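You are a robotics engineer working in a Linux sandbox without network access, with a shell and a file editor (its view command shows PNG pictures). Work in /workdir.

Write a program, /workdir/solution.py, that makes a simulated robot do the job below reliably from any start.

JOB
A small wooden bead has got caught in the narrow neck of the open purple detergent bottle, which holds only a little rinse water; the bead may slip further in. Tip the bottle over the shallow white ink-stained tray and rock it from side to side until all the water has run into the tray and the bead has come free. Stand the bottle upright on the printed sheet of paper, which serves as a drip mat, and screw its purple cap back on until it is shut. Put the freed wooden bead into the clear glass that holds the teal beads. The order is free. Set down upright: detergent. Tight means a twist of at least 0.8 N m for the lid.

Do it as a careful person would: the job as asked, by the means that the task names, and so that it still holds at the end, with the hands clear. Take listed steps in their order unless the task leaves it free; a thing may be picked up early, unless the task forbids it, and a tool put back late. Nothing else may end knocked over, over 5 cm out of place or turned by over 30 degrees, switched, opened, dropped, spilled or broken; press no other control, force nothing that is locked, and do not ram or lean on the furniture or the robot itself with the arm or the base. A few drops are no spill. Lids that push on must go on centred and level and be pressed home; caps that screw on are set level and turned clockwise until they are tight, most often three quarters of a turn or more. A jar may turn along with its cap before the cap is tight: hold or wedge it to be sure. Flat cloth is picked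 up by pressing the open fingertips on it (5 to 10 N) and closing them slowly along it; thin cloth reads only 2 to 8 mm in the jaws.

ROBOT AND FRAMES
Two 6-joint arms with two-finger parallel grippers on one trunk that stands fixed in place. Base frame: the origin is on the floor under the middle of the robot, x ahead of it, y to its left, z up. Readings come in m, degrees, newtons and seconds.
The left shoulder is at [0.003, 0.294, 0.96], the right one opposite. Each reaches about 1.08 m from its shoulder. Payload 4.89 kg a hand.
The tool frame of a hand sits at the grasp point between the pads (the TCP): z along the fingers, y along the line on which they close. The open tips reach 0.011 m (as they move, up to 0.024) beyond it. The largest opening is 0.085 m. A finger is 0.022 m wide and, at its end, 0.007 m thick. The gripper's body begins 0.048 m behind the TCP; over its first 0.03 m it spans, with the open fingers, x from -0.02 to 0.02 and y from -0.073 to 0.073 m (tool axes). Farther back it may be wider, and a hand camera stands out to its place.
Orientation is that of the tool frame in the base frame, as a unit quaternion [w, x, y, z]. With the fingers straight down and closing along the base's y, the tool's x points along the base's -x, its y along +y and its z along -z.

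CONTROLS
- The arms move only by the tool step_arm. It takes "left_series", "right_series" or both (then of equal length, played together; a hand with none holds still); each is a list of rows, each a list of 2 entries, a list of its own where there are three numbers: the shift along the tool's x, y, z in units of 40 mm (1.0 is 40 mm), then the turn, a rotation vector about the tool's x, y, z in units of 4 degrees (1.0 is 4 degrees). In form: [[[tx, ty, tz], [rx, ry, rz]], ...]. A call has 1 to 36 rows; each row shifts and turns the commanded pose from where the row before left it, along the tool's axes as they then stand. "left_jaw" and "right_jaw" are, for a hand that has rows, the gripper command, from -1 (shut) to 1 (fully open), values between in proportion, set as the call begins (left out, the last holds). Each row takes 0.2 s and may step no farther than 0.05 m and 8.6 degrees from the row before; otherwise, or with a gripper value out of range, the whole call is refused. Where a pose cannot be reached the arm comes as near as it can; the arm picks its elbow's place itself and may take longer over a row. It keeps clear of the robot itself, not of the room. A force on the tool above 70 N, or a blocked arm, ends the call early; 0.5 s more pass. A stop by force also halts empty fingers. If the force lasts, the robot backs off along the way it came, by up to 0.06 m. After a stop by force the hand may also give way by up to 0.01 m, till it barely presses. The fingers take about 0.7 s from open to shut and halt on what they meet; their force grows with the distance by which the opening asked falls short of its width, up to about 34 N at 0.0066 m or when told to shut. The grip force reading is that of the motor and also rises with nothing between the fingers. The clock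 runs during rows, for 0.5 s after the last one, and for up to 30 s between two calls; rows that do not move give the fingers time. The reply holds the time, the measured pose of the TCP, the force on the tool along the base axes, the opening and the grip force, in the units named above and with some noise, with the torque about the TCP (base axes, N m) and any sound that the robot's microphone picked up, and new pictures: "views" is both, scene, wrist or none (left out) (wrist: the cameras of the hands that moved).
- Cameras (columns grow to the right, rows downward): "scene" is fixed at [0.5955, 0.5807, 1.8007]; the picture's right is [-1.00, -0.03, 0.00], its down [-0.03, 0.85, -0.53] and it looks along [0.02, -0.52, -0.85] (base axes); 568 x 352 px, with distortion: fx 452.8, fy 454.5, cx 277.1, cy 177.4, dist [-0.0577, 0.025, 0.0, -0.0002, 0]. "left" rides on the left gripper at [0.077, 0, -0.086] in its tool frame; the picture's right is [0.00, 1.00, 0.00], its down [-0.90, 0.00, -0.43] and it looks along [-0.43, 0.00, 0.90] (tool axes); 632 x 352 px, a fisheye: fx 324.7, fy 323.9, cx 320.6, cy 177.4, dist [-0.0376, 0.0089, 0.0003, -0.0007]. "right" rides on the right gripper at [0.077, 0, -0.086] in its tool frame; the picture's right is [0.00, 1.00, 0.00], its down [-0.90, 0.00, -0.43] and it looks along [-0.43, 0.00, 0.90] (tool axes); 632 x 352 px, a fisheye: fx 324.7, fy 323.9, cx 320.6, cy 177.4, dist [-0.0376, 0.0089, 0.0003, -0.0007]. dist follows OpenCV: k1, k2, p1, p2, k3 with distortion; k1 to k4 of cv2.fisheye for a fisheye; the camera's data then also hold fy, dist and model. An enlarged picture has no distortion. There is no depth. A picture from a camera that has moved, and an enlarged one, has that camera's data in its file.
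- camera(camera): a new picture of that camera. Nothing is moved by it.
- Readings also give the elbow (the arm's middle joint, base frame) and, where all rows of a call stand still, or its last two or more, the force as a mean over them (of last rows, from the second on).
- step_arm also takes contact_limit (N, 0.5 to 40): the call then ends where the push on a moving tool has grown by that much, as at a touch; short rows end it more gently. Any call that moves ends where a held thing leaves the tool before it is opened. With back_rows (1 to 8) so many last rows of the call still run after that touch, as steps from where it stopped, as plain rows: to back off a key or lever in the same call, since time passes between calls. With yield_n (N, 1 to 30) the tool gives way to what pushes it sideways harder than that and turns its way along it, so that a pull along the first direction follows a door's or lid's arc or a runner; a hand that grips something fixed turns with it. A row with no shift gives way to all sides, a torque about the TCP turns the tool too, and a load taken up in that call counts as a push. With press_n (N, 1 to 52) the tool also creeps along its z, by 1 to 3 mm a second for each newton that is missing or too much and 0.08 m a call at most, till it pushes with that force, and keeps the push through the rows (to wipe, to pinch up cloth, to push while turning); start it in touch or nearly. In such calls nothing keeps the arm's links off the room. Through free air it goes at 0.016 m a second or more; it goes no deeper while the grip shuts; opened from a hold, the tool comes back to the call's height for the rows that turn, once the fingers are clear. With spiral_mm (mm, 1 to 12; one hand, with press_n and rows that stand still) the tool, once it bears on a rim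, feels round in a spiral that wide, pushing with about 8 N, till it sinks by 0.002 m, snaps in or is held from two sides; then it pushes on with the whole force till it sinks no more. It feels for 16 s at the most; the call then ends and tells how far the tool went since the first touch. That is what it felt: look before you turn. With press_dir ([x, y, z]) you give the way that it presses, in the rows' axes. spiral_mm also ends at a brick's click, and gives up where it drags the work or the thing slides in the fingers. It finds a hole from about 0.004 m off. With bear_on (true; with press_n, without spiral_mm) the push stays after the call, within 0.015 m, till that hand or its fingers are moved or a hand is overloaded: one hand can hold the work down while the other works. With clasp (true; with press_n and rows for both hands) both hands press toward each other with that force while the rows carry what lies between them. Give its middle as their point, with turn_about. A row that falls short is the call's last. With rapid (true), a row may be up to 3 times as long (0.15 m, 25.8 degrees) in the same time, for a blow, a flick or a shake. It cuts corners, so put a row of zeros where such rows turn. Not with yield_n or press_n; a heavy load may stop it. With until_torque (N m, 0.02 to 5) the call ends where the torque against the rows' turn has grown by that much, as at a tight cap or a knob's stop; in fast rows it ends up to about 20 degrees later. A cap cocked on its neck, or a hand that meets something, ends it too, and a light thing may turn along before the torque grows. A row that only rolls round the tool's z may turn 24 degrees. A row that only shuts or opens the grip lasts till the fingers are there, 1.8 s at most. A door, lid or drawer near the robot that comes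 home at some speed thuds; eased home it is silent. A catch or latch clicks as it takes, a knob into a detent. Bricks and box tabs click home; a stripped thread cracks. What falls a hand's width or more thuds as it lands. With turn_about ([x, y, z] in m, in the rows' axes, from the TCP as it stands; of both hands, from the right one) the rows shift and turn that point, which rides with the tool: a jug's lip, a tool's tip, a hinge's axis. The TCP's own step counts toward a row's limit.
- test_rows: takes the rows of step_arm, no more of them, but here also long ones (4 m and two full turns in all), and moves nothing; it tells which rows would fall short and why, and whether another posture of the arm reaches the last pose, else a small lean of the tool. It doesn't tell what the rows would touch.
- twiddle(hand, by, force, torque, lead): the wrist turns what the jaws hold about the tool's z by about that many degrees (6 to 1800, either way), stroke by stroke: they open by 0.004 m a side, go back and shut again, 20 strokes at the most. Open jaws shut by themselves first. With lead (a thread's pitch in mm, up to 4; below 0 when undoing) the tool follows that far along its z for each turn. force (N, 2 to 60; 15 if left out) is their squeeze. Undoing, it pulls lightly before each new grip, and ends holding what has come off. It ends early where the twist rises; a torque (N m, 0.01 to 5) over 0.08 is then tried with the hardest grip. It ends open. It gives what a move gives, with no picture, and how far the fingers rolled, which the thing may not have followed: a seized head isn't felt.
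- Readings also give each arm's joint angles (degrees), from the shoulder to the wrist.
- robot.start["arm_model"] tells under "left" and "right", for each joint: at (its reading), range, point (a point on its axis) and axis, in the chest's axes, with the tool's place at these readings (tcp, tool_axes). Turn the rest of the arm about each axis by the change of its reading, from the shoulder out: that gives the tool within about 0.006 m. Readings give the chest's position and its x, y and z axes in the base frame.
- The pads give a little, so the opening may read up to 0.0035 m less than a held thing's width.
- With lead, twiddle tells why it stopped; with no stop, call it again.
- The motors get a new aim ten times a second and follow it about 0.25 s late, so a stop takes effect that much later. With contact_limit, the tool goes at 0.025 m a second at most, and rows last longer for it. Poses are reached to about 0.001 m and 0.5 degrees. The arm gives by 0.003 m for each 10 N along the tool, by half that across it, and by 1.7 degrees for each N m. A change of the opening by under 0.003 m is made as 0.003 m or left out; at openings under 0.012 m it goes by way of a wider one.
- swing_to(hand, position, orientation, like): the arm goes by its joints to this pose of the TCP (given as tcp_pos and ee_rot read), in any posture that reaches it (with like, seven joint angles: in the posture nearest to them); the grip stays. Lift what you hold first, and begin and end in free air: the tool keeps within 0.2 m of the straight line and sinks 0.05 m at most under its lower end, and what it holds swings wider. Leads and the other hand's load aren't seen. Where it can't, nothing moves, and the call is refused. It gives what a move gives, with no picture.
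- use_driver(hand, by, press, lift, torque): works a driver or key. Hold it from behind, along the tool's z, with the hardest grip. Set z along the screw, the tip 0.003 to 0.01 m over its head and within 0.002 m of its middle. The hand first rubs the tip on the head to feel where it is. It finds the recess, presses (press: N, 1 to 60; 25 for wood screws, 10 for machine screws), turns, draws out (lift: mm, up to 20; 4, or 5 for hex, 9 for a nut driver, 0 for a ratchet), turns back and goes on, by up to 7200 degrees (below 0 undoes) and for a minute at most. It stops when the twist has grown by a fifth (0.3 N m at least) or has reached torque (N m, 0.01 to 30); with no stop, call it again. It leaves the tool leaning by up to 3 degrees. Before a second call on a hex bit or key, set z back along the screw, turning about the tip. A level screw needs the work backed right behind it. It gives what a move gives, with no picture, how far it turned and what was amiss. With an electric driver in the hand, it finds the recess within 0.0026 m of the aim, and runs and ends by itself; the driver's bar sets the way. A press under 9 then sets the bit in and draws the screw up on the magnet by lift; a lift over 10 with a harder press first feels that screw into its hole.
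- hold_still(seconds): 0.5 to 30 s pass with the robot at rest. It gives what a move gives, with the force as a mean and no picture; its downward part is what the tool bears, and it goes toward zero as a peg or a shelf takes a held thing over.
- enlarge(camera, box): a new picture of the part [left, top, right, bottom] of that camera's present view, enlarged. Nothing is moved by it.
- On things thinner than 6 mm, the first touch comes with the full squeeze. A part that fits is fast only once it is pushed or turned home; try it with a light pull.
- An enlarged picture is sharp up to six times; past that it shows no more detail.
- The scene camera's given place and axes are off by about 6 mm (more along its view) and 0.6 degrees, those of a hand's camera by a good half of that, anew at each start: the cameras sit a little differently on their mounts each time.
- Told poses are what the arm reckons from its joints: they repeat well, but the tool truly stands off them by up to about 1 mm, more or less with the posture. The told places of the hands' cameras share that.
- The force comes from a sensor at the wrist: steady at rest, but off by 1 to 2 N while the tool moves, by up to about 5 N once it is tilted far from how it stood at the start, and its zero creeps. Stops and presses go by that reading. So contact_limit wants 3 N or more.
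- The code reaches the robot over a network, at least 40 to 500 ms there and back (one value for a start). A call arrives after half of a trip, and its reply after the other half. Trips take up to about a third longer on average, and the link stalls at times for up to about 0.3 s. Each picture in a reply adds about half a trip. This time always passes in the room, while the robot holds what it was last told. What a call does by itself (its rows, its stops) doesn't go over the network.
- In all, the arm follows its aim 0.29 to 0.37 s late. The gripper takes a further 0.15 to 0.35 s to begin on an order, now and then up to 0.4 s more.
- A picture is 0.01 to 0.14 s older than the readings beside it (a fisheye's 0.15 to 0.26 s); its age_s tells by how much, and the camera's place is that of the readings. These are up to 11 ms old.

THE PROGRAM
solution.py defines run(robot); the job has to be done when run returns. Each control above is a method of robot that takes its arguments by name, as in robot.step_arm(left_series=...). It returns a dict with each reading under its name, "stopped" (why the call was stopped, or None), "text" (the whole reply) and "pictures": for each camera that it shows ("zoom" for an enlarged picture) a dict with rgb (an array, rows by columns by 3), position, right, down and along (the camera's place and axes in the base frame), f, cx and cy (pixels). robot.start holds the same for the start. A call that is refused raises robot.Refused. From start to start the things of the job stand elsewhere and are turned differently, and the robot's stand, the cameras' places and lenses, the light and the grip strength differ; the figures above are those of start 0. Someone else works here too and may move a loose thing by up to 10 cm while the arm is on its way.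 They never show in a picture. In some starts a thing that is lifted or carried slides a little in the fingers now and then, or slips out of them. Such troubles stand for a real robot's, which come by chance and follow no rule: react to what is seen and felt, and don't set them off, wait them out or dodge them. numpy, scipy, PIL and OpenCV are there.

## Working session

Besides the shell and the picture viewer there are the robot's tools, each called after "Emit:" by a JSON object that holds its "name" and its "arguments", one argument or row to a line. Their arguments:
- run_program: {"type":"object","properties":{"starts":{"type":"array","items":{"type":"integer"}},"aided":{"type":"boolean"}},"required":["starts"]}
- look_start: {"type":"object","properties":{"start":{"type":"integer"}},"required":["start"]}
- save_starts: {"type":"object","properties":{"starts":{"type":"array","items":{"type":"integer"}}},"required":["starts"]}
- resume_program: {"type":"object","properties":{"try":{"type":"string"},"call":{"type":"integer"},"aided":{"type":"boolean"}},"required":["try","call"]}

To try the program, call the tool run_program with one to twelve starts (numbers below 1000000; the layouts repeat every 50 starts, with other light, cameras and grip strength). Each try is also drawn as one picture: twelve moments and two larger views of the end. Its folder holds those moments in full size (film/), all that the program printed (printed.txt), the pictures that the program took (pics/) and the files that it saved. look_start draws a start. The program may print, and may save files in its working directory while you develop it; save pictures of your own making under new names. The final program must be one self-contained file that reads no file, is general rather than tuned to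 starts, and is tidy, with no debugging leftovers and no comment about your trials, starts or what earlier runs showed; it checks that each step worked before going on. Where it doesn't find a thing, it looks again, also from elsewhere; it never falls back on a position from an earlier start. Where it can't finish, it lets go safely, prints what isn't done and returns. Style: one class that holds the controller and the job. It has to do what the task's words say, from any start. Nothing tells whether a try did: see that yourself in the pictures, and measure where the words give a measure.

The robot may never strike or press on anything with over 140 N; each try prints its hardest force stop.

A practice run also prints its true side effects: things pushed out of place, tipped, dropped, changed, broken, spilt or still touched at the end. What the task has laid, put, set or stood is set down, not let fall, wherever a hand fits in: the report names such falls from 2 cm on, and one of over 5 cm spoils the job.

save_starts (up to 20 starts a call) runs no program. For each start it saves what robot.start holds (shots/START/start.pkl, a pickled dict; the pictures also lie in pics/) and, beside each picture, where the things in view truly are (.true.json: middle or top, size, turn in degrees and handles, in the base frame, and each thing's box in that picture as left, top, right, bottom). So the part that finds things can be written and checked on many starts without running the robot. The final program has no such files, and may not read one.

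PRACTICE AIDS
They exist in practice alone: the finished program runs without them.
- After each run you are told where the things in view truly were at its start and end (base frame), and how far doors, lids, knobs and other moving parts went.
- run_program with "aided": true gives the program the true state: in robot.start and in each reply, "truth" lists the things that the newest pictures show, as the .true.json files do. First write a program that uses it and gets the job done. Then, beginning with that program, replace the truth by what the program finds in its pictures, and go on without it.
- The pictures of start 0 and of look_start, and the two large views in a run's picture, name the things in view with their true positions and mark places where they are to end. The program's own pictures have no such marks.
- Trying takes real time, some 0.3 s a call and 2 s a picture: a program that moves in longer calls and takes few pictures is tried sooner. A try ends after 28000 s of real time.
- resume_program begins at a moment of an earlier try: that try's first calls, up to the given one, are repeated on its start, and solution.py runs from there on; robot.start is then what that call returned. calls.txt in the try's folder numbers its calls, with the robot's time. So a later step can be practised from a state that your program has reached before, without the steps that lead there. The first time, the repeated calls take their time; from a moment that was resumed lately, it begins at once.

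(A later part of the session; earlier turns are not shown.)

```bash
cd /workdir && cat src/a_geometry.py
```

```text
"""Empty the detergent bottle into the tray, cap it, stand it on the paper, and put the bead into the glass.

The right hand holds the bottle by its handle. The left hand turns the bottle by its neck where the handle
faces away, screws the cap on and moves the bead. Poses are 4 x 4 matrices; lengths are m, angles degrees.
"""
import cv2
import numpy as np
from scipy import ndimage, optimize
from scipy.spatial.transform import Rotation

# ---------------------------------------------------------------- sizes of the things

DESK_Z = 0.74
RIM_Z, RIM_R, SPOUT_Z = 0.25, 0.025, 0.283      # the bottle's rim, and the height at which its neck ends
HANDLE_X, HANDLE_Z, HANDLE_WIDTH = 0.064, 0.157, 0.024
NECK_WIDTH = 0.052
CAP_R, CAP_H, CAP_GRIP_Z = 0.029, 0.04, 0.032
TRAY_HALF, TRAY_CORNER, TRAY_H, TRAY_FLOOR = (0.07, 0.05), 0.018, 0.016, 0.004
GLASS_R, GLASS_H = 0.04, 0.092
PAPER_HALF = (0.14, 0.108)
BEAD_R = 0.009
OPEN = 0.085

# Blocks with rounded upright edges in each thing's own frame: x0, x1, y0, y1, z0, z1, corner radius.
# The desk's frame lies at its front left corner, x along the front edge; the bottle's x points to its handle.
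BLOCKS = {
    'desk': [(0, 1.6, 0, 0.8, -0.1, 0, 0)],
    'furniture': [(0.395, 1.25, 0.397, 0.8, 0, 0.14, 0),        # monitor riser
                  (0.58, 1.25, 0.435, 0.8, 0, 0.16, 0),         # monitor foot
                  (0.305, 1.4, 0.513, 0.8, 0, 1.0, 0),          # monitor
                  (0.08, 0.295, 0.455, 0.8, 0, 0.1, 0),         # box
                  (1.08, 1.6, 0.2, 0.8, 0, 0.8, 0),             # lamp
                  (0.7, 1.6, -1.3, -0.5, -0.7, 0.25, 0)],       # chair
    'robot': [(-0.16, 0.16, -0.58, 0.58, 0, 0.8, 0), (-0.14, -0.05, -0.04, 0.04, 0.8, 2.0, 0)],
    'bottle': [(-0.083, 0.083, -0.046, 0.046, 0, 0.115, 0.03), (-0.083, 0.03, -0.046, 0.046, 0, 0.225, 0.03),
               (0, 0.08, -0.013, 0.013, 0, 0.22, 0.01), (-0.03, 0.03, -0.03, 0.03, 0, 0.292, 0.03)],
    'cap': [(-CAP_R, CAP_R, -CAP_R, CAP_R, 0, CAP_H, CAP_R)],
    'tray': [(-TRAY_HALF[0], TRAY_HALF[0], -TRAY_HALF[1], TRAY_HALF[1], 0, TRAY_H, TRAY_CORNER)],
    'glass': [(-GLASS_R, GLASS_R, -GLASS_R, GLASS_R, 0, GLASS_H, GLASS_R)],
}

# ---------------------------------------------------------------- poses


def shifted(x=0.0, y=0.0, z=0.0):
    offset = np.stack(np.broadcast_arrays(x, y, z), -1)
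    pose = np.tile(np.eye(4), offset.shape[:-1] + (1, 1))
    pose[..., :3, 3] = offset
    return pose


def turned(axis, degrees):
    angle = np.radians(degrees)
    i, j = {'x': (1, 2), 'y': (2, 0), 'z': (0, 1)}[axis]
    pose = np.tile(np.eye(4), np.shape(angle) + (1, 1))
    pose[..., i, i] = pose[..., j, j] = np.cos(angle)
    pose[..., j, i], pose[..., i, j] = np.sin(angle), -np.sin(angle)
    return pose


def standing(x, y, yaw=0.0, lift=0.0):
    """Pose of a thing that stands on the desk, or hangs upright above it."""
    return shifted(x, y, DESK_Z + lift) @ turned('z', yaw)


def pointing(heading, pitch):
    """Tool orientation: the fingers point along heading, pitched down, with the camera above or beyond them."""
    return turned('z', heading) @ turned('y', np.add(pitch, 90)) @ turned('z', 180)


def apply(pose, points):
    return np.asarray(points, float) @ np.swapaxes(pose[..., :3, :3], -1, -2) + pose[..., None, :3, 3]


def place(pose):
    return pose[..., :3, 3]


def yaw_of(pose):
    return np.degrees(np.arctan2(pose[..., 1, 0], pose[..., 0, 0]))


def wrapped(degrees):
    return (degrees + 180) % 360 - 180


def unit(vector):
    return vector / np.linalg.norm(vector, axis=-1, keepdims=True)


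def grid(*axes):
    """All combinations of the given values, as one flat array for each axis."""
    return [values.ravel() for values in np.meshgrid(*axes, indexing='ij')]


def between(first, last, share):
    """Poses on the straight way from first to last."""
    share = np.asarray(share)[..., None]
    turn = Rotation.from_matrix(first[:3, :3].T @ last[:3, :3]).as_rotvec()
    poses = shifted(*(place(first) + share * (place(last) - place(first))).T)
    poses[..., :3, :3] = first[:3, :3] @ Rotation.from_rotvec(share * turn).as_matrix()
    return poses


def steps_of(path):
    """Shift (m) and rotation vector (degrees) from each pose to the next, in the axes of the former."""
    steps = np.linalg.inv(path[:-1]) @ path[1:]
    return place(steps), Rotation.from_matrix(steps[:, :3, :3]).as_rotvec(degrees=True)


def oval(x0, x1, half_y, z, power=2.0, count=24):
    """Points on a level superellipse."""
    angle = np.linspace(0, 2 * np.pi, count, endpoint=False)
    x, y = (np.sign(wave) * np.abs(wave) ** (2 / power) for wave in (np.cos(angle), np.sin(angle)))
    return np.stack([(x0 + x1) / 2 + x * (x1 - x0) / 2, y * half_y, np.full(count, z)], 1)


def circle(radius, z, count=24):
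    return oval(-radius, radius, radius, z, count=count)


def beside(blocks, points):
    """Signed level distance from each point to each block."""
    x0, x1, y0, y1, _, _, corner = np.transpose(blocks)
    x = np.abs(points[..., 0, None] - (x0 + x1) / 2) - (x1 - x0) / 2 + corner
    y = np.abs(points[..., 1, None] - (y0 + y1) / 2) - (y1 - y0) / 2 + corner
    return np.hypot(np.maximum(x, 0), np.maximum(y, 0)) + np.minimum(np.maximum(x, y), 0) - corner


def distance_to(blocks, points):
    """Signed distance from each point to the nearest of some blocks."""
    z0, z1 = np.transpose(blocks)[4:6]
    side, z = beside(blocks, points), np.abs(points[..., 2, None] - (z0 + z1) / 2) - (z1 - z0) / 2
    return (np.hypot(np.maximum(side, 0), np.maximum(z, 0)) + np.minimum(np.maximum(side, z), 0)).min(-1)


def lift_over(blocks, centres, radii):
    """How far each ball has to rise to lie on top of the blocks below it."""
    square = radii[:, None] ** 2 - np.maximum(beside(blocks, centres), 0) ** 2
    lift = np.transpose(blocks)[5] + np.sqrt(np.maximum(square, 0)) - centres[..., 2, None]
    return np.where(square > 0, lift, -np.inf).max(-1)


# Points on the skin of the things that are carried.
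SKINS = {
    'bottle': np.concatenate(
        [oval(-0.083, 0.083, 0.046, z, 3.5, 16) for z in (0, 0.05, 0.1)]
        + [oval(-0.083, 0.03, 0.046, z, 3.5, 12) for z in (0.145, 0.19)]
        + [circle(0.035, 0.224, 8), circle(0.028, 0.255, 8), circle(0.028, SPOUT_Z, 12), [(0.078, 0, 0.21)]]),
    'cap': circle(CAP_R, 0, 8),
    'bead': np.zeros((1, 3)),
}

# ---------------------------------------------------------------- the arms (the left mirrors the right)

OTHER = {'left': 'right', 'right': 'left'}
MIRROR = {'left': np.diag([1.0, -1, 1, 1]), 'right': np.eye(4)}
SHOULDER = np.array([0.06, -0.42, 0.96])
UPPER_ARM, FOREARM, WRIST_SIDE, WRIST_OUT, TOOL_LENGTH = 0.425, 0.392, 0.134, 0.1, 0.242
JOINT_LOW = np.array([-165, -90, 12, -62, -155, -173])
JOINT_HIGH = np.array([165, 107, 160, 269, 155, 173])
WRIST_SIGN = {'left': 1, 'right': -1}       # the right wrist works folded up, which keeps it off the desk
CAMERA = np.array([[0, -0.9026, -0.4305, 0.077], [1, 0, 0, 0], [0, -0.4305, 0.9026, -0.086], [0, 0, 0, 1]])

# Balls (x, y, z, radius) that cover the links, in the frames of the upper arm, forearm, wrist and tool.
LINK_BALLS = [np.array(balls) for balls in (
    [(0, 0, 0, 0.08)] + [(0, 0.138, z, 0.072) for z in np.linspace(0, UPPER_ARM, 6)],
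    [(0, 0.03, 0, 0.07)] + [(0, 0.007, z, 0.052) for z in np.linspace(0.07, FOREARM, 6)],
    [(0, -0.15, 0, 0.052), (0, -0.07, 0, 0.047), (-0.018, 0, 0, 0.052), (0.04, 0, 0, 0.047)],
    [(0, 0, -0.26, 0.052), (0, 0, -0.21, 0.048), (0, 0, -0.165, 0.046), (0, 0, -0.12, 0.044),
     (0.075, -0.016, -0.095, 0.028), (0.075, 0.016, -0.095, 0.028), (-0.04, 0, -0.09, 0.028)])]
LONG_LINKS, BEFORE_HAND, BEFORE_FINGERS = 14, 20, 25        # counts of balls from the shoulder on


def link_frames(hand, joints):
    """Frames of the upper arm, forearm, wrist and tool."""
    q = np.moveaxis(joints, -1, 0)
    upper = shifted(*SHOULDER) @ turned('z', q[0]) @ turned('y', q[1])
    fore = upper @ shifted(z=UPPER_ARM) @ turned('y', q[2])
    wrist = fore @ shifted(0, WRIST_SIDE, FOREARM) @ turned('y', -q[3])
    tool = wrist @ shifted(WRIST_OUT) @ turned('x', -q[4] - 90) @ turned('z', q[5] + 180) @ shifted(z=TOOL_LENGTH)
    return [MIRROR[hand] @ frame for frame in (upper, fore, wrist, tool @ MIRROR[hand])]


def joints_for(hand, pose):
    """Joint angles that put the tool at pose; NaN where it is out of reach."""
    pose = MIRROR[hand] @ pose @ MIRROR[hand]
    tool_x, tool_z = pose[..., :3, 0], pose[..., :3, 2]
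    wrist = place(pose) - TOOL_LENGTH * tool_z - SHOULDER
    with np.errstate(invalid='ignore', divide='ignore'):
        q1 = np.arctan2(wrist[..., 1], wrist[..., 0]) - np.arcsin(WRIST_SIDE / np.hypot(wrist[..., 0], wrist[..., 1]))
        ahead = np.stack([np.cos(q1), np.sin(q1), 0 * q1], -1)
        aside = np.cross([0, 0, 1], ahead)
        q5 = WRIST_SIGN[hand] * np.arccos(np.clip((tool_z * aside).sum(-1), -1, 1))
        out = np.cross(tool_z, aside) / np.sin(q5)[..., None]
        joint = wrist - WRIST_OUT * out
        reach, height = (joint * ahead).sum(-1), joint[..., 2]
        q3 = np.arccos((reach ** 2 + height ** 2 - UPPER_ARM ** 2 - FOREARM ** 2) / (2 * UPPER_ARM * FOREARM))
        q2 = np.arctan2(reach, height) - np.arctan2(FOREARM * np.sin(q3), UPPER_ARM + FOREARM * np.cos(q3))
        q4 = (q2 + q3 - np.arctan2(-out[..., 2], (out * ahead).sum(-1)) + 1.3) % (2 * np.pi) - 1.3
        q6 = np.arctan2(-(np.cross(out, tool_x) * tool_z).sum(-1), -(out * tool_x).sum(-1))
    return np.degrees(np.stack([q1, q2, q3, q4, q5, q6], -1))


def allowed(joints):
    return ((joints > JOINT_LOW) & (joints < JOINT_HIGH)).all(-1) & (np.abs(joints[..., 4]) > 18)


def finger_balls(opening):
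    side = [(0, opening / 2 + 0.003, 0.006, 0.013), (0, opening / 2 + 0.012, -0.022, 0.018),
            (0, 0.042 + 0.12 * opening, -0.055, 0.024)]
    return np.concatenate([side, np.multiply(side, (1, -1, 1, 1)), [(0, 0, -0.08, 0.038)]])


def arm_balls(hand, joints, opening):
    """Centres and radii of the balls that cover an arm, from the shoulder to the fingers."""
    frames = link_frames(hand, joints)
    groups = list(zip(frames, LINK_BALLS)) + [(frames[3], finger_balls(opening))]
    return (np.concatenate([apply(frame, balls[:, :3]) for frame, balls in groups], -2),
            np.concatenate([balls[:, 3] for _, balls in groups]))


def gaps(centres, radii, other_centres, other_radii):
    """For each ball, the gap to the nearest of the other balls."""
    square = ((centres ** 2).sum(-1)[..., None] + (other_centres ** 2).sum(-1)[..., None, :]
              - 2 * centres @ np.swapaxes(other_centres, -1, -2))
    return (np.sqrt(np.maximum(square, 0)) - other_radii).min(-1) - radii
```

```bash
cd /workdir && cat src/c_control.py src/d_aided.py
```

```text
# ---------------------------------------------------------------- the controller and the job

STILL = [[0, 0, 0], [0, 0, 0]]
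STANDOFF = 0.09
CARRY_LIFT = 0.02
BEAD_OPENING, FINGER_REACH = 0.034, 0.0228
HANDLE_GRIP = shifted(HANDLE_X, 0, HANDLE_Z) @ pointing(180, 5)     # the tool in the bottle's frame
SURVEY = {'left': shifted(0.46, 0.14, 1.21) @ pointing(45, 50),
          'right': shifted(0.55, -0.35, 1.17) @ pointing(28, 28)}
PARK = {'left': shifted(0.42, 0.36, 1.15) @ pointing(180, 90), 'right': SURVEY['right']}
FAR = shifted(z=10)
BEAD_ROLL, POUR_ROLL, ROCK_SWING = 112, 167, 8
ROLLS = np.linspace(0, POUR_ROLL, 31)


class Job:
    def __init__(self, robot):
        self.robot = robot
        self.now = robot.start
        self.at = {'robot': np.eye(4)}                  # where the things that stand were last seen
        self.held = {'left': None, 'right': None}       # name of the held thing, and the tool's pose in its frame
        self.random = np.random.default_rng(0)

    # ------------------------------------------------------------ readings and moves

    def call(self, control, **arguments):
        reply = getattr(self.robot, control)(**arguments)
        if 'left_tcp_pos' in reply:
            self.now = reply
        return reply

    def tool(self, hand):
        pose = shifted(*self.now[hand + '_tcp_pos'])
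        pose[:3, :3] = Rotation.from_quat(np.roll(self.now[hand + '_ee_rot'], -1)).as_matrix()
        return pose

    def joints(self, hand):
        return np.delete(self.now[hand + '_joint angles'], 2)

    def opening(self, hand):
        return self.now[hand + '_grip_width']

    def play(self, hand, rows, **options):
        """Runs rows; tells why they were stopped, or None."""
        return self.call('step_arm', **{hand + '_series': rows}, **options)['stopped']

    def set_jaws(self, hand, opening):
        self.play(hand, [STILL] * 5, **{hand + '_jaw': 2 * opening / OPEN - 1})

    def follow(self, hand, path, pace=1.0, **options):
        """Runs along a path of tool poses, easing in and out; tells why it was stopped, or None."""
        path = np.concatenate([[self.tool(hand)], path])
        shifts, turns = steps_of(path)
        effort = np.maximum(np.linalg.norm(shifts, axis=1) / 0.04, np.linalg.norm(turns, axis=1) / 7.5) / pace
        done = np.concatenate([[0], np.cumsum(effort + 1e-9)])
        calls = int(np.ceil(1.5 * done[-1] / 34))
        time = np.linspace(0, 1, max(2, int(np.ceil(1.5 * done[-1] / calls))) + 1)[1:]
        for part in range(calls):
            index = np.interp((part + time ** 2 * (3 - 2 * time)) / calls * done[-1], done, np.arange(len(done)))
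            whole = np.minimum(index.astype(int), len(path) - 2)
            aims = [between(path[i], path[i + 1], share) for i, share in zip(whole, index - whole)]
            shifts, turns = steps_of(np.array([self.tool(hand), *aims]))
            rows = [[(shift / 0.04).tolist(), (turn / 4).tolist()] for shift, turn in zip(shifts, turns)]
            stopped = self.play(hand, rows + [STILL], **options)
            if stopped:
                return stopped
            if np.linalg.norm(place(self.tool(hand)) - place(aims[-1])) > 0.012:
                return 'fell short'
        return None

    def move(self, hand, path, pace=1.0, **options):
        stopped = self.follow(hand, path, pace, **options)
        if stopped:
            raise RuntimeError(f'the {hand} arm was stopped ({stopped})')

    def touch_down(self, hand, depth, force=4.0):
        """Lowers the hand slowly by depth at most; tells whether it met something."""
        rows = [[(self.tool(hand)[2, :3] * -0.002 / 0.04).tolist(), [0, 0, 0]]] * min(36, int(np.ceil(depth / 0.002)))
        return bool(self.play(hand, rows, contact_limit=force))

    # ------------------------------------------------------------ planning

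    def room_around(self, hand, centres, radii, ignore=(), things=None, other=None):
        """Gap from each ball to the things, and to the other arm in the postures given (else as it stands)."""
        room = np.ones(centres.shape[:-1])
        for name, pose in {**self.at, **(things or {})}.items():
            if name in BLOCKS and name not in ignore:
                room = np.minimum(room, distance_to(BLOCKS[name], apply(np.linalg.inv(pose), centres)) - radii)
        other = self.joints(OTHER[hand])[None] if other is None else other
        if len(other):
            held = self.held[OTHER[hand]]
            far, far_radii = self.body(OTHER[hand], other, OPEN, held if held and held[0] not in ignore else None)
            room = np.minimum(room, gaps(centres, radii, far.reshape(-1, 3), np.tile(far_radii, len(other))))
        return room

    @staticmethod
    def body(hand, joints, opening, held):
        centres, radii = arm_balls(hand, joints, opening)
        if held:
            skin = apply(link_frames(hand, joints)[3] @ np.linalg.inv(held[1]), SKINS[held[0]])
            centres, radii = np.concatenate([centres, skin], -2), np.concatenate([radii, np.zeros(skin.shape[-2])])
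        return centres, radii

    def room(self, hand, poses, touch=(), opening=None, held=None, **world):
        """The clearance of an arm at each tool pose, -1 out of reach. The fingers may meet the things in touch."""
        joints = joints_for(hand, poses)
        able = allowed(joints)
        result = np.full(able.shape, -1.0)
        if able.any():
            held = self.held[hand] if held is None else held
            centres, radii = self.body(hand, joints[able], self.opening(hand) if opening is None else opening, held)
            own = (held[0],) if held else ()
            load = BEFORE_FINGERS + len(finger_balls(0))
            parts = [(slice(BEFORE_FINGERS), own), (slice(BEFORE_FINGERS, load), (*own, *touch)),
                     (slice(load, None), (*own, *touch, 'desk'))]
            rooms = [self.room_around(hand, centres[:, part], radii[part], ignore, **world) for part, ignore in parts]
            rooms.append(0.015 + gaps(centres[:, BEFORE_HAND:], radii[BEFORE_HAND:],
                                      centres[:, :LONG_LINKS], radii[:LONG_LINKS]))
            result[able] = np.concatenate(rooms, 1).min(1)
        return result

    def room_along(self, hand, path, **terms):
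        joints = joints_for(hand, path)
        if not allowed(joints).all() or np.abs(np.diff(joints, axis=0)).max() > 30:
            return np.full(len(path), -1.0)
        return self.room(hand, path, **terms)

    def route(self, hand, start, goal, poses_of, bend, margin=0.03, tries=150, **terms):
        """A clear path between two states: the straight one, else the shortest of some curved ones, else None."""
        ends = self.room(hand, poses_of(np.array([start, goal])), **terms) - 0.003
        t = np.linspace(0, 1, 48)[:, None]
        needed = np.minimum(margin, np.minimum(ends[0] + 0.2 * t ** 2, ends[1] + 0.2 * (1 - t) ** 2))[:, 0]
        found = []
        for count in range(tries if ends[0] > -0.03 and ends[1] > 0 else 0):
            first, second = (bend() * min(1.0, count / 40) for _ in range(2))
            path = poses_of(start + t * (goal - start) + 3 * t * (1 - t) * ((1 - t) * first + t * second))
            if (self.room_along(hand, path, **terms) >= needed).all():
                found.append(path)
                if count == 0 or len(found) == 4:
                    break
        return min(found, key=lambda path: np.linalg.norm(steps_of(path)[0], axis=1).sum(), default=None)

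    def free_route(self, hand, goal):
        return self.route(hand, joints_for(hand, self.tool(hand)), joints_for(hand, goal),
                          lambda joints: link_frames(hand, joints)[3],
                          lambda: self.random.normal((0, -25, 0, 0, 0, 0), (20, 20, 25, 25, 20, 30)), tries=300)

    def carry_route(self, hand, grip, start, goal, **terms):
        """A path that takes the upright bottle from one pose to another, as low as it can."""
        first = np.array([*place(start), yaw_of(start)])
        last = np.array([*place(goal), first[3] + wrapped(yaw_of(goal) - first[3])])
        return self.route(hand, first, last, lambda s: shifted(*s.T[:3]) @ turned('z', s.T[3]) @ grip,
                          lambda: self.random.uniform((-0.2, -0.2, 0, -40), (0.1, 0.2, 0.25, 40)),
                          margin=0.02, tries=80, held=('bottle', grip), **terms)

    def go_to_any(self, hand, poses, cost=0.0):
        """Goes through free air to the cheapest of the poses that has a clear way; tells which."""
        travel = np.abs(joints_for(hand, poses) - self.joints(hand)) @ (1, 1, 1, 0.6, 0.6, 0.3)
        for index in np.argsort(cost + travel / 100)[:8]:
            path = self.free_route(hand, poses[index])
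            if path is not None:
                self.move(hand, path, 0.6 if self.held[hand] else 1.0)
                return index
        raise RuntimeError(f'the {hand} arm has no clear way')

    def park(self, hand):
        self.go_to_any(hand, PARK[hand][None])

    def approach_room(self, hand, grips, name, opening=OPEN, standoff=STANDOFF, **world):
        """Clearance for coming straight at each grip."""
        stations = [grips @ shifted(z=-standoff * share) for share in (0, 0.5, 1)]
        room = np.min([self.room(hand, poses, (name, 'desk'), opening, (), **world) for poses in stations], 0)
        return np.where(np.abs(joints_for(hand, stations[0]) - joints_for(hand, stations[2])).max(-1) < 60, room, -1)

    def bottle_spots(self):
        """Poses in which the bottle stands free on the desk with its handle in the right hand's reach."""
        along, depth, yaw = grid(np.arange(0.16, 1.0, 0.04), np.arange(0.08, 0.34, 0.04), np.arange(150, 290, 15))
        spots = standing(*place(self.at['desk'] @ shifted(along, depth)).T[:2], yaw)
        spots = spots[allowed(joints_for('right', spots @ HANDLE_GRIP))]
        skin = apply(spots, SKINS['bottle'])
        inside = apply(np.linalg.inv(self.at['desk']), skin)[..., 1].min(1)
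        room = np.min([inside, self.room_around('right', skin, 0, ('bottle', 'desk'), other=()).min(1),
                       self.approach_room('right', spots @ HANDLE_GRIP, 'bottle', other=(), things={'bottle': FAR})], 0)
        return spots[room > 0.025], room[room > 0.025]

    # ------------------------------------------------------------ looking

    def view_from(self, hand, target, distance, name, pitch=75, other=None, then=None, away=False):
        """Puts a hand's camera where it sees target, clear of the other arm's postures; with away, somewhere new."""
        heading, steep, roll, far = grid(np.arange(0, 360, 30), (45, 60, 75, 88), (0, 90, 180, 270), (1.0, 1.25))
        eyes = shifted(*target) @ pointing(heading, steep) @ shifted(z=-distance * far) @ turned('z', roll)
        poses = eyes @ turned('x', -10) @ np.linalg.inv(CAMERA)
        sight = target + (place(eyes) - target)[:, None] * np.linspace(0.15, 1, 9)[:, None]
        hidden = np.maximum(0.07 - self.room_around(hand, sight, 0, (name, 'desk'), other=other if then is None else then).min(1), 0)
        cost = 100 * hidden + np.abs(steep - pitch) / 15 + 4 * (far - 1)
        if away:
            cost += 10 * (np.linalg.norm(place(eyes) - place(self.tool(hand) @ CAMERA), axis=1) < 0.4 * distance)
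        clear = np.minimum(self.room(hand, poses), self.room(hand, poses, other=other)) > 0.045
        if not clear.any():
            raise RuntimeError(f'no view of the {name}')
        self.go_to_any(hand, poses[clear], cost[clear])

    # ---- development only: truth instead of pictures
    NAMES = {'laundry detergent': 'bottle', 'mixing tray': 'tray', 'paper sheet': 'paper', 'wooden bead': 'bead',
             'bead jar': 'glass', 'lid': 'cap'}

    def call(self, control, **arguments):
        reply = getattr(self.robot, control)(**arguments)
        if 'left_tcp_pos' in reply:
            self.now = reply
        self.note(reply)
        self.count = getattr(self, 'count', 0) + 1
        extra = [l[:110] for l in reply.get('text', '').split('\n') if not l.startswith(('left_', 'right_', 'chest', 't:', 'taken', 'left joints', 'right joints', 'stops so far', 'the left tool went')) and 'of its own' not in l and 'grew by the' not in l and 'as much as was asked' not in l and l]
        if extra:
            print('  TEXT', self.count, extra)
        if not hasattr(self, 'seen'):
            self.seen = {}
        for thing in reply.get('truth') or []:
            name = self.NAMES.get(thing['name'])
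            if name in (None, 'bead') and not (name and self.held['left'] and self.held['left'][0] == 'bead'):
                continue
            hand = ([k for k, h in self.held.items() if h and h[0] == name] + [None])[0]
            p = place(np.linalg.inv(self.tool(hand)) @ shifted(*thing['centre'])) if hand else np.array(thing['centre'])
            old = self.seen.get(name)
            if not old or old[0] != hand or np.linalg.norm(p - old[1]) > 0.003:
                if old and old[0] == hand and not (name == 'cap' and 'cap' not in self.at and not hand) and abs(self.now['left_moment'][2]) < 0.3:
                    print('  MOVED', self.count, round(self.now['t']), name, hand, old[1].round(3), p.round(3), 'tilt', thing.get('tilt'))
                self.seen[name] = (hand, p)
        return reply

    def snap(self, camera, around=None, size=0.2):
        reply = self.call('camera', camera=camera)
        self.shots = getattr(self, 'shots', {})
        self.shots[camera] = reply.get('pictures', {}).get(camera)
        return reply

    def note(self, reply):
        if not hasattr(self, 'true'):
            self.true = {}
        for thing in reply.get('truth') or []:
            if thing['name'] in self.NAMES:
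                self.true[self.NAMES[thing['name']]] = thing

    def adopt(self, name):
        t = self.true[name]
        if any(h and h[0] == name for h in self.held.values()):
            hand = [k for k, h in self.held.items() if h and h[0] == name][0]
            if name == 'bottle' and t.get('tilt', 0) < 15:
                self.held[hand] = (name, np.linalg.inv(standing(*t['centre'][:2], t['yaw'], t['centre'][2] - 0.8815)) @ self.tool(hand))
        elif name == 'paper':
            c = np.array(t['own_corners']); e = max((c[1] - c[0], c[3] - c[0]), key=np.linalg.norm)
            self.at[name] = standing(*t['centre'][:2], np.degrees(np.arctan2(e[1], e[0])))
        elif name == 'bead':
            self.at[name] = shifted(*t['centre'])
        else:
            self.at[name] = standing(*t['centre'][:2], t.get('yaw', 0) if name in ('bottle', 'tray') else 0)

    def find(self, name, *cameras):
        for camera in cameras:
            self.snap(camera)
        self.adopt(name)
        self.log = getattr(self, 'log', [])
        self.log.append({'name': name, 'cameras': cameras, 'count': self.count, 'true': dict(self.true), 'at': dict(self.at), 'held': dict(self.held), 'shots': dict(self.shots),
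                         'now': {k: v for k, v in self.now.items() if k not in ('pictures', 'truth')}})
        import pickle
        pickle.dump(self.log, open('log.pkl', 'wb'))
        if name == 'tray':
            print('bead', self.true['bead']['centre'], 'in tray', place(np.linalg.inv(self.at['tray']) @ shifted(*self.true['bead']['centre'])).round(3))

    def find_all(self):
        self.note(self.robot.start)
        for camera in ('left', 'right'):
            self.snap(camera)
        for name in ('bottle', 'tray', 'glass', 'paper'):
            self.adopt(name)
        shift = place(self.at['paper']) - (1.011, -0.212, DESK_Z)
        self.at['desk'] = self.at['furniture'] = shifted(*shift) @ standing(0.382 * .7071, 0.418 * .7071, -45)
        self.true.setdefault('cap', {'centre': (shift + (0.686, -0.021, 0.76)).tolist()})
        self.find('cap')
```

```bash
cd /workdir && cat src/e_job.py
```

```text
    # ------------------------------------------------------------ handling the bottle

    def reach_for(self, hand, name, grip, standoff=STANDOFF, slack=0.012):
        """Goes to stand off a grip on a thing and looks again; tells whether the thing is still there."""
        planned = self.at[name] @ grip
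        self.go_to_any(hand, (planned @ shifted(z=-standoff))[None])
        self.find(name, hand, OTHER[hand])
        shift, turn = steps_of(np.array([planned, self.at[name] @ grip]))
        return np.linalg.norm(shift) < slack and np.linalg.norm(turn) < 10

    def close_on(self, hand, name, grip, width):
        """Moves in from the standoff and grips; tells whether the fingers hold something of that width."""
        goal = self.at[name] @ grip
        back = goal @ shifted(z=place(np.linalg.inv(goal) @ self.tool(hand))[2])
        if not self.follow(hand, [back, goal @ shifted(z=-0.03)], 0.4) and not self.follow(
                hand, [goal], 0.15, contact_limit=8):
            self.set_jaws(hand, 0)
            if abs(self.opening(hand) - width) < 0.006:
                self.held[hand] = (name, np.linalg.inv(self.at.pop(name)) @ self.tool(hand))
                return True
            self.set_jaws(hand, OPEN)
        self.move(hand, [back], 0.4)
        return False

    def held_pose(self, hand):
        return self.tool(hand) @ np.linalg.inv(self.held[hand][1])

    def let_go(self, hand, opening=OPEN, standoff=STANDOFF):
        """Opens the fingers and draws them back."""
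        name, pose = self.held[hand][0], self.held_pose(hand)
        self.set_jaws(hand, opening)
        self.held[hand] = None
        self.at[name] = standing(*place(pose)[:2], yaw_of(pose))
        self.move(hand, [self.tool(hand) @ shifted(z=-standoff)], 0.4)

    def lift_bottle(self, hand):
        pose = self.held_pose(hand)
        self.move(hand, [standing(*place(pose)[:2], yaw_of(pose), CARRY_LIFT) @ self.held[hand][1]], 0.15)

    def set_bottle_down(self, hand):
        if not self.touch_down(hand, place(self.held_pose(hand))[2] - DESK_Z + 0.015):
            raise RuntimeError('the bottle did not meet the desk')
        self.let_go(hand)

    def plan_turn(self):
        """A grip on the neck for the left hand, and a pose to carry the bottle to where the right can take it."""
        bottle = self.at['bottle']
        heading, pitch, roll = grid(np.arange(0, 360, 15), (35, 55, 70), (0, 180))
        grips = shifted(z=RIM_Z + 0.008) @ pointing(heading, pitch) @ turned('z', roll)
        able = self.approach_room('left', bottle @ grips, 'bottle') > 0.02
        grips, pitch = grips[able], pitch[able]
        spots, room = self.bottle_spots()
        turn = wrapped(yaw_of(spots) - yaw_of(bottle))
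        cost = (6 * np.linalg.norm(place(spots) - place(bottle), axis=1) + np.abs(turn) / 150
                + np.abs(joints_for('right', spots @ HANDLE_GRIP)[:, 4] + 90) / 100 + 40 * np.maximum(0.05 - room, 0))
        cost = cost[:, None] + np.abs(pitch - 55) / 40
        for share in np.linspace(0, 1, 5):
            on_way = standing(*(place(bottle) + share * (place(spots) - place(bottle))).T[:2],
                              yaw_of(bottle) + share * turn, CARRY_LIFT)
            joints = joints_for('left', on_way[:, None] @ grips)
            cost[~(allowed(joints) & (joints[..., 2] > 18 + 12 * share))] = np.inf
        lifted = shifted(z=CARRY_LIFT)
        for index in np.argsort(cost, axis=None)[:200]:
            spot, grip = np.unravel_index(index, cost.shape)
            if np.isfinite(cost[spot, grip]) and self.approach_room(
                    'left', (spots[spot] @ grips[grip])[None], 'bottle', things={'bottle': spots[spot]}) > 0.02:
                if self.carry_route('left', grips[grip], lifted @ bottle, lifted @ spots[spot],
                                    opening=NECK_WIDTH) is not None:
                    return grips[grip], spots[spot]
        raise RuntimeError("no way to bring the bottle's handle into reach")

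    def turn_bottle(self):
        self.park('right')
        grip, spot = self.plan_turn()
        self.set_jaws('left', OPEN)
        if self.reach_for('left', 'bottle', grip) and self.close_on('left', 'bottle', grip, NECK_WIDTH):
            self.lift_bottle('left')
            path = self.carry_route('left', self.held['left'][1], self.held_pose('left'), shifted(z=CARRY_LIFT) @ spot)
            if path is not None:
                self.move('left', path, 0.5)
            self.set_bottle_down('left')

    def take_handle(self):
        """The right hand takes the standing bottle by its handle, while the left camera looks on."""
        for _ in range(8):
            grip = self.at['bottle'] @ HANDLE_GRIP
            if self.approach_room('right', grip[None], 'bottle', other=()) < 0.015:
                self.turn_bottle()
                continue
            way = joints_for('right', grip @ shifted(z=np.array([0, -STANDOFF])))
            self.view_from('left', place(self.at['bottle'] @ shifted(z=0.15)), 0.36, 'bottle', 70,
                           np.concatenate([way, [self.joints('right')]]))
            self.set_jaws('right', OPEN)
            if self.reach_for('right', 'bottle', HANDLE_GRIP) and self.close_on(
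                    'right', 'bottle', HANDLE_GRIP, HANDLE_WIDTH):
                return
        raise RuntimeError('could not take the bottle by its handle')

    # ------------------------------------------------------------ emptying the bottle

    def pour_poses(self, way, roll, swing=0.0):
        """Tool poses with the bottle rolled over by roll, swung about its spout, and the spout over the tray."""
        heading, side, pitch, heights = way
        roll, swing = np.broadcast_arrays(roll, swing)
        bottle = (turned('z', heading + 180 + swing) @ turned('y', -np.interp(roll, (0, 70, 115, 155), (0, pitch, pitch, 10)))
                  @ turned('x', side * roll) @ shifted(z=-SPOUT_Z))
        spout = place(self.at['tray'])[:2] - np.interp(roll, (105, 140), (0.015, 0))[:, None] * bottle[:, :2, 2]
        return shifted(*spout.T, DESK_Z + np.interp(roll, ROLLS, heights)) @ bottle @ self.held['right'][1]

    def lowest_way(self, heading, side, pitch):
        """Adds to a way of pouring the least height of the spout at each roll."""
        skin = apply(np.linalg.inv(self.held['right'][1]), SKINS['bottle'])
        balls = np.concatenate([LINK_BALLS[3], finger_balls(HANDLE_WIDTH), np.pad(skin, ((0, 0), (0, 1)))])
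        heights = np.zeros(len(ROLLS))
        for swing in (0, -ROCK_SWING, ROCK_SWING):
            rocked = swing * (ROLLS > BEAD_ROLL - 6)
            centres = apply(self.pour_poses((heading, side, pitch, 0 * ROLLS), ROLLS, rocked), balls[:, :3])
            for name in ('desk', 'furniture', 'tray', 'glass', 'cap'):
                margin = 0.016 if name in ('desk', 'tray') else 0.02
                lift = lift_over(BLOCKS[name], apply(np.linalg.inv(self.at[name]), centres), balls[:, 3] + margin)
                heights = np.maximum(heights, lift.max(1))
        for index in range(len(ROLLS) - 2, -1, -1):
            heights[index] = max(heights[index], heights[index + 1] - 0.012)
        for index in range(1, len(ROLLS)):
            heights[index] = max(heights[index], heights[index - 1] - 0.03)
        return heading, side, pitch, heights + np.interp(ROLLS, (50, 90), (0.02, 0))

    def plan_pour(self):
        """The way to pour (heading of the tool, side to roll to, pitch, heights), and the path that leads there."""
        options = []
        for heading, side, pitch in zip(*grid(np.arange(-30, 120, 10), (-1, 1), (3, 12, 25, 40))):
            if not allowed(joints_for('right', self.pour_poses((heading, side, pitch, 0 * ROLLS + 0.08), ROLLS[15:]))).all():
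                continue
            way = self.lowest_way(heading, side, pitch)
            rocked = self.pour_poses(way, *grid((BEAD_ROLL, POUR_ROLL - 10), (-ROCK_SWING, ROCK_SWING)))
            room = min(self.room_along('right', self.pour_poses(way, ROLLS), other=()).min(),
                       self.room('right', rocked, other=()).min())
            if room > 0.012:
                lengthwise = abs(np.sin(np.radians(heading - yaw_of(self.at['tray']))))
                options.append((np.interp((103, 103, 135, 150), ROLLS, way[3]).mean() - 0.008 * lengthwise, len(options), way))
        for _, _, way in sorted(options)[:12]:
            start = self.pour_poses(way, [0.0])[0] @ np.linalg.inv(self.held['right'][1])
            path = self.carry_route('right', self.held['right'][1], self.held_pose('right'), start, other=())
            if path is not None:
                return way, path
        raise RuntimeError('no room to tip the bottle over the tray')

    def tip(self, way, first, last, pace):
        self.move('right', self.pour_poses(way, np.linspace(first, last, 24)), pace)

    def weight(self):
        w = [-self.call('hold_still', seconds=1.0)['right_mean force'][2] for _ in range(2)]
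        print('weight', round(self.now['t']), w)

    def pour(self):
        way, path = self.plan_pour()
        poses = np.concatenate([path[::8], self.pour_poses(way, np.linspace(0, POUR_ROLL, 6))])
        self.view_from('left', place(self.at['tray']), 0.42, 'tray', 60, joints_for('right', poses),
                       joints_for('right', self.pour_poses(way, (70, BEAD_ROLL))))
        self.move('right', path, 0.5)
        self.tip(way, 0, 70, 0.6)
        self.find('tray', 'left', 'right')
        self.tip(way, 70, 90, 0.4)
        self.tip(way, 90, BEAD_ROLL, 0.2)
        wave = np.sin(np.linspace(0, 4 * np.pi, 49))
        self.move('right', self.pour_poses(way, BEAD_ROLL, ROCK_SWING * wave), 0.5)
        self.find('tray', 'left', 'right')
        self.tip(way, BEAD_ROLL, POUR_ROLL, 0.2)
        swell = (1 - np.cos(np.linspace(0, 4 * np.pi, 49))) / 2
        self.move('right', self.pour_poses(way, POUR_ROLL - 25 * swell, ROCK_SWING * wave), 0.7)
        self.tip(way, POUR_ROLL, 0, 0.8)
        self.find('bottle', 'left', 'right')

    # ------------------------------------------------------------ capping

    def cap_grips(self):
        return shifted(z=CAP_GRIP_Z) @ pointing(np.arange(0, 360, 15), 90)

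    def stand_for_capping(self):
        """Stands the bottle where the left hand can work on it from above and can still get at the cap."""
        spots, room = self.bottle_spots()
        here = self.held_pose('right')
        bend = joints_for('left', spots @ shifted(z=SPOUT_Z + 0.06) @ pointing(0, 90))[:, 2]
        cost = (2 * np.linalg.norm(place(spots) - place(here), axis=1) + 40 * np.maximum(0.05 - room, 0)
                + np.abs(joints_for('right', spots @ HANDLE_GRIP)[:, 4] + 90) / 100 + np.maximum(45 - bend, 0) / 20)
        for spot in spots[bend > 25][np.argsort(cost[bend > 25])][:150]:
            world = {'things': {'bottle': spot}, 'other': joints_for('right', spot @ HANDLE_GRIP)[None]}
            above = self.room('left', spot @ shifted(z=RIM_Z) @ self.cap_grips(), ('bottle',), OPEN, **world)
            fetch = self.approach_room('left', self.at['cap'] @ self.cap_grips(), 'cap',
                                       things={'bottle': spot}, other=())
            if np.sort(above)[2] > 0.012 and (fetch > 0.02).sum() >= 8:
                path = self.carry_route('right', self.held['right'][1], here, shifted(z=CARRY_LIFT) @ spot)
                if path is not None:
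                    self.move('right', path, 0.5)
                    self.set_bottle_down('right')
                    return
        raise RuntimeError('no free place to cap the bottle')

    def take_cap(self):
        self.set_jaws('left', OPEN)
        for _ in range(6):
            self.view_from('left', place(self.at['cap']), 0.3, 'cap', 80)
            self.find('cap', 'left')
            grips = self.cap_grips()
            room = self.approach_room('left', self.at['cap'] @ grips, 'cap')
            roll = joints_for('left', self.at['cap'] @ grips)[:, 5]
            grip = grips[np.argmax(np.where(room > 0, np.minimum(room, 0.04) - np.abs(roll - self.joints('left')[5]) / 1e4, -1))]
            if room.max() > 0.008 and self.reach_for('left', 'cap', grip) and self.close_on('left', 'cap', grip, 2 * CAP_R):
                self.move('left', [shifted(z=STANDOFF) @ self.tool('left')], 0.4)
                self.snap('left')
                return
        raise RuntimeError('could not pick up the cap')

    def over_neck(self, height, roll):
        """The left tool's pose with the cap's lower edge at height on the bottle's axis, and its last joint at roll."""
        neck = place(self.held_pose('right') @ shifted(z=RIM_Z))
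        offset = place(np.linalg.inv(self.held['left'][1]))
        pose = standing(*neck[:2], 0, height) @ pointing(0, 90)
        pose = pose @ turned('z', joints_for('left', pose)[5] - roll)
        return pose @ shifted(*-offset)

    def screw_cap(self):
        self.go_to_any('left', self.over_neck(SPOUT_Z + 0.025, 165)[None])
        self.find('bottle', 'left')
        self.move('left', [self.over_neck(SPOUT_Z + 0.006, 165)], 0.2)
        self.touch_down('left', 0.05)
        if place(self.held_pose('left'))[2] - DESK_Z > RIM_Z + 0.01:
            self.play('left', [STILL] * 10, press_n=8, spiral_mm=7)
        print('cap seat', place(self.held_pose('left'))[2] - DESK_Z, self.now['left_force'], self.now['right_force'])
        for _ in range(4):
            count = int((self.joints('left')[5] + 165) / 10)
            stopped = self.play('left', [[[0, 0, 0], [0, 0, 2.5]]] * count, press_n=8, until_torque=0.3) if count else None
            while stopped and self.joints('left')[5] > -168 and self.now['left_moment'][2] < 1.0:
                self.play('left', [[[0, 0, 0], [0, 0, 0.75]], STILL])
            if self.now['left_moment'][2] >= 1.0:
                print('tight', self.joints('left')[5], self.now['left_moment'][2])
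                self.let_go('left', standoff=0.06)
                del self.at['cap']
                return
            self.set_jaws('left', OPEN)
            self.move('left', self.tool('left') @ turned('z', np.linspace(0, -180, 13)))
            self.set_jaws('left', 0)
        raise RuntimeError('the cap did not get tight')

    # ------------------------------------------------------------ the paper

    def stand_on_paper(self):
        self.view_from('left', place(self.at['paper']), 0.55, 'paper', 50)
        self.find('paper', 'left', 'scene', 'right')
        self.lift_bottle('right')
        x, y, yaw = grid(np.arange(-0.04, 0.05, 0.02), np.arange(-0.04, 0.05, 0.02), np.arange(140, 280, 10))
        spots = standing(*place(self.at['paper'] @ shifted(x, y)).T[:2], yaw)
        over = np.abs(apply(np.linalg.inv(self.at['paper']) @ spots, SKINS['bottle'])[..., :2]) - PAPER_HALF
        room = self.approach_room('right', spots @ HANDLE_GRIP, 'bottle', other=())
        cost = (30 * np.hypot(x, y) + 30 * over.max((1, 2))
                + np.maximum(35 - joints_for('right', spots @ HANDLE_GRIP)[:, 2], 0) / 20)
        for spot in spots[room > 0.02][np.argsort(cost[room > 0.02])][:12]:
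            path = self.carry_route('right', self.held['right'][1], self.held_pose('right'), shifted(z=CARRY_LIFT) @ spot, other=())
            if path is not None:
                self.view_from('left', place(self.at['paper']), 0.55, 'paper', 50, joints_for('right', path[::6]))
                self.move('right', path, 0.5)
                self.set_bottle_down('right')
                self.find('bottle', 'right', 'left')
                self.park('right')
                return
        raise RuntimeError('no way to the paper')

    # ------------------------------------------------------------ the bead

    def bead_grips(self):
        """Tool poses from above round the bead, and how far their fingertips stay from the tray's wall."""
        heading, aside = grid(np.arange(0, 360, 10), (0, -0.005, 0.005))
        poses = self.at['bead'] @ pointing(heading, 90) @ shifted(aside, 0, -0.016)
        tips = [(x, y, 0.02) for x in (-0.011, 0.011) for y in (-BEAD_OPENING / 2 - 0.006, BEAD_OPENING / 2 + 0.006)]
        outside = beside(BLOCKS['tray'], apply(np.linalg.inv(self.at['tray']) @ poses, tips))[..., 0]
        in_tray = place(self.at['bead'])[2] > DESK_Z + BEAD_R + TRAY_FLOOR / 2
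        return poses, (-outside if in_tray else outside).min(1) - 0.3 * np.abs(aside)

    def take_bead(self):
        self.set_jaws('left', BEAD_OPENING)
        for _ in range(6):
            self.view_from('left', place(self.at['tray']), 0.25, 'tray', 85)
            self.find('tray', 'left')
            self.find('bead')
            poses, wall = self.bead_grips()
            clear = self.approach_room('left', poses, 'tray', BEAD_OPENING, 0.05) > 0.008
            cost = 400 * np.maximum(0.014 - wall[clear], 0)
            grip = np.linalg.inv(self.at['bead']) @ poses[clear][self.go_to_any('left', poses[clear] @ shifted(z=-0.05), cost)]
            self.find('bead', 'left')
            goal = self.at['bead'] @ grip
            self.move('left', [goal @ shifted(z=-0.05), goal @ shifted(z=-0.014)], 0.3)
            self.touch_down('left', 0.025, 3)
            short = place(self.tool('left'))[2] - (place(self.at['bead'])[2] - BEAD_R + FINGER_REACH)
            self.move('left', [shifted(z=0.004 if short < 0.002 else 0.0013) @ self.tool('left')], 0.2)
            self.set_jaws('left', 0)
            print('bead wall', wall[clear].max().round(4), 'short', short.round(4), 'width', self.opening('left'))
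            if self.opening('left') > 0.008 and short > 0.005:
                inward = unit((place(self.at['tray']) - place(self.at['bead'])) * (1, 1, 0))
                self.follow('left', [shifted(*0.03 * inward + (0, 0, 0.001)) @ self.tool('left')], 0.1)
            elif self.opening('left') > 0.012:
                self.held['left'] = ('bead', np.linalg.inv(self.at['bead']) @ self.tool('left'))
                self.move('left', [shifted(z=0.04) @ self.tool('left')], 0.3)
                return
            self.set_jaws('left', BEAD_OPENING)
            self.move('left', [shifted(z=0.05) @ self.tool('left')], 0.3)
        raise RuntimeError('could not pick up the bead')

    def move_bead(self):
        self.take_bead()
        self.find('glass', 'right')
        poses = self.at['glass'] @ shifted(z=GLASS_H + 0.05) @ pointing(np.arange(0, 360, 15), 90)
        good = np.minimum(self.room('left', poses), self.room('left', poses @ shifted(z=0.07), ('glass',))) > 0.015
        self.go_to_any('left', poses[good])
        self.find('glass', 'left')
        pose = self.tool('left')
        pose[:2, 3] = place(self.at['glass'])[:2]
        self.move('left', [pose, pose @ shifted(z=0.055)], 0.3)
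        self.touch_down('left', 0.04, 3)
        self.move('left', [shifted(z=0.003) @ self.tool('left')], 0.2)
        self.let_go('left', 0.025, 0.12)
        self.find('bead', 'left')

    # ------------------------------------------------------------ the whole job

    def survey(self):
        for hand in ('right', 'left'):
            pose = SURVEY[hand]
            self.call('swing_to', hand=hand, position=place(pose).tolist(),
                      orientation=np.roll(Rotation.from_matrix(pose[:3, :3]).as_quat(), 1).tolist(),
                      like=np.insert(joints_for(hand, pose), 2, 0).tolist())
        self.find_all()

    def run(self):
        self.survey()
        self.take_handle()
        self.lift_bottle('right')
        self.pour()
        self.stand_for_capping()
        self.park('right')
        try:
            self.take_cap()
            self.take_handle()
            self.screw_cap()
        except RuntimeError as error:
            print('FAILED', error)
            self.held['left'] = None
            self.set_jaws('left', OPEN)
            self.move('left', [shifted(z=0.05) @ self.tool('left')])
            self.find('cap', 'left', 'right')
            print(self.true['cap'])
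            if not self.held['right']:
                self.take_handle()
        self.stand_on_paper()
        self.move_bead()
        self.park('left')


def run(robot):
    Job(robot).run()
```

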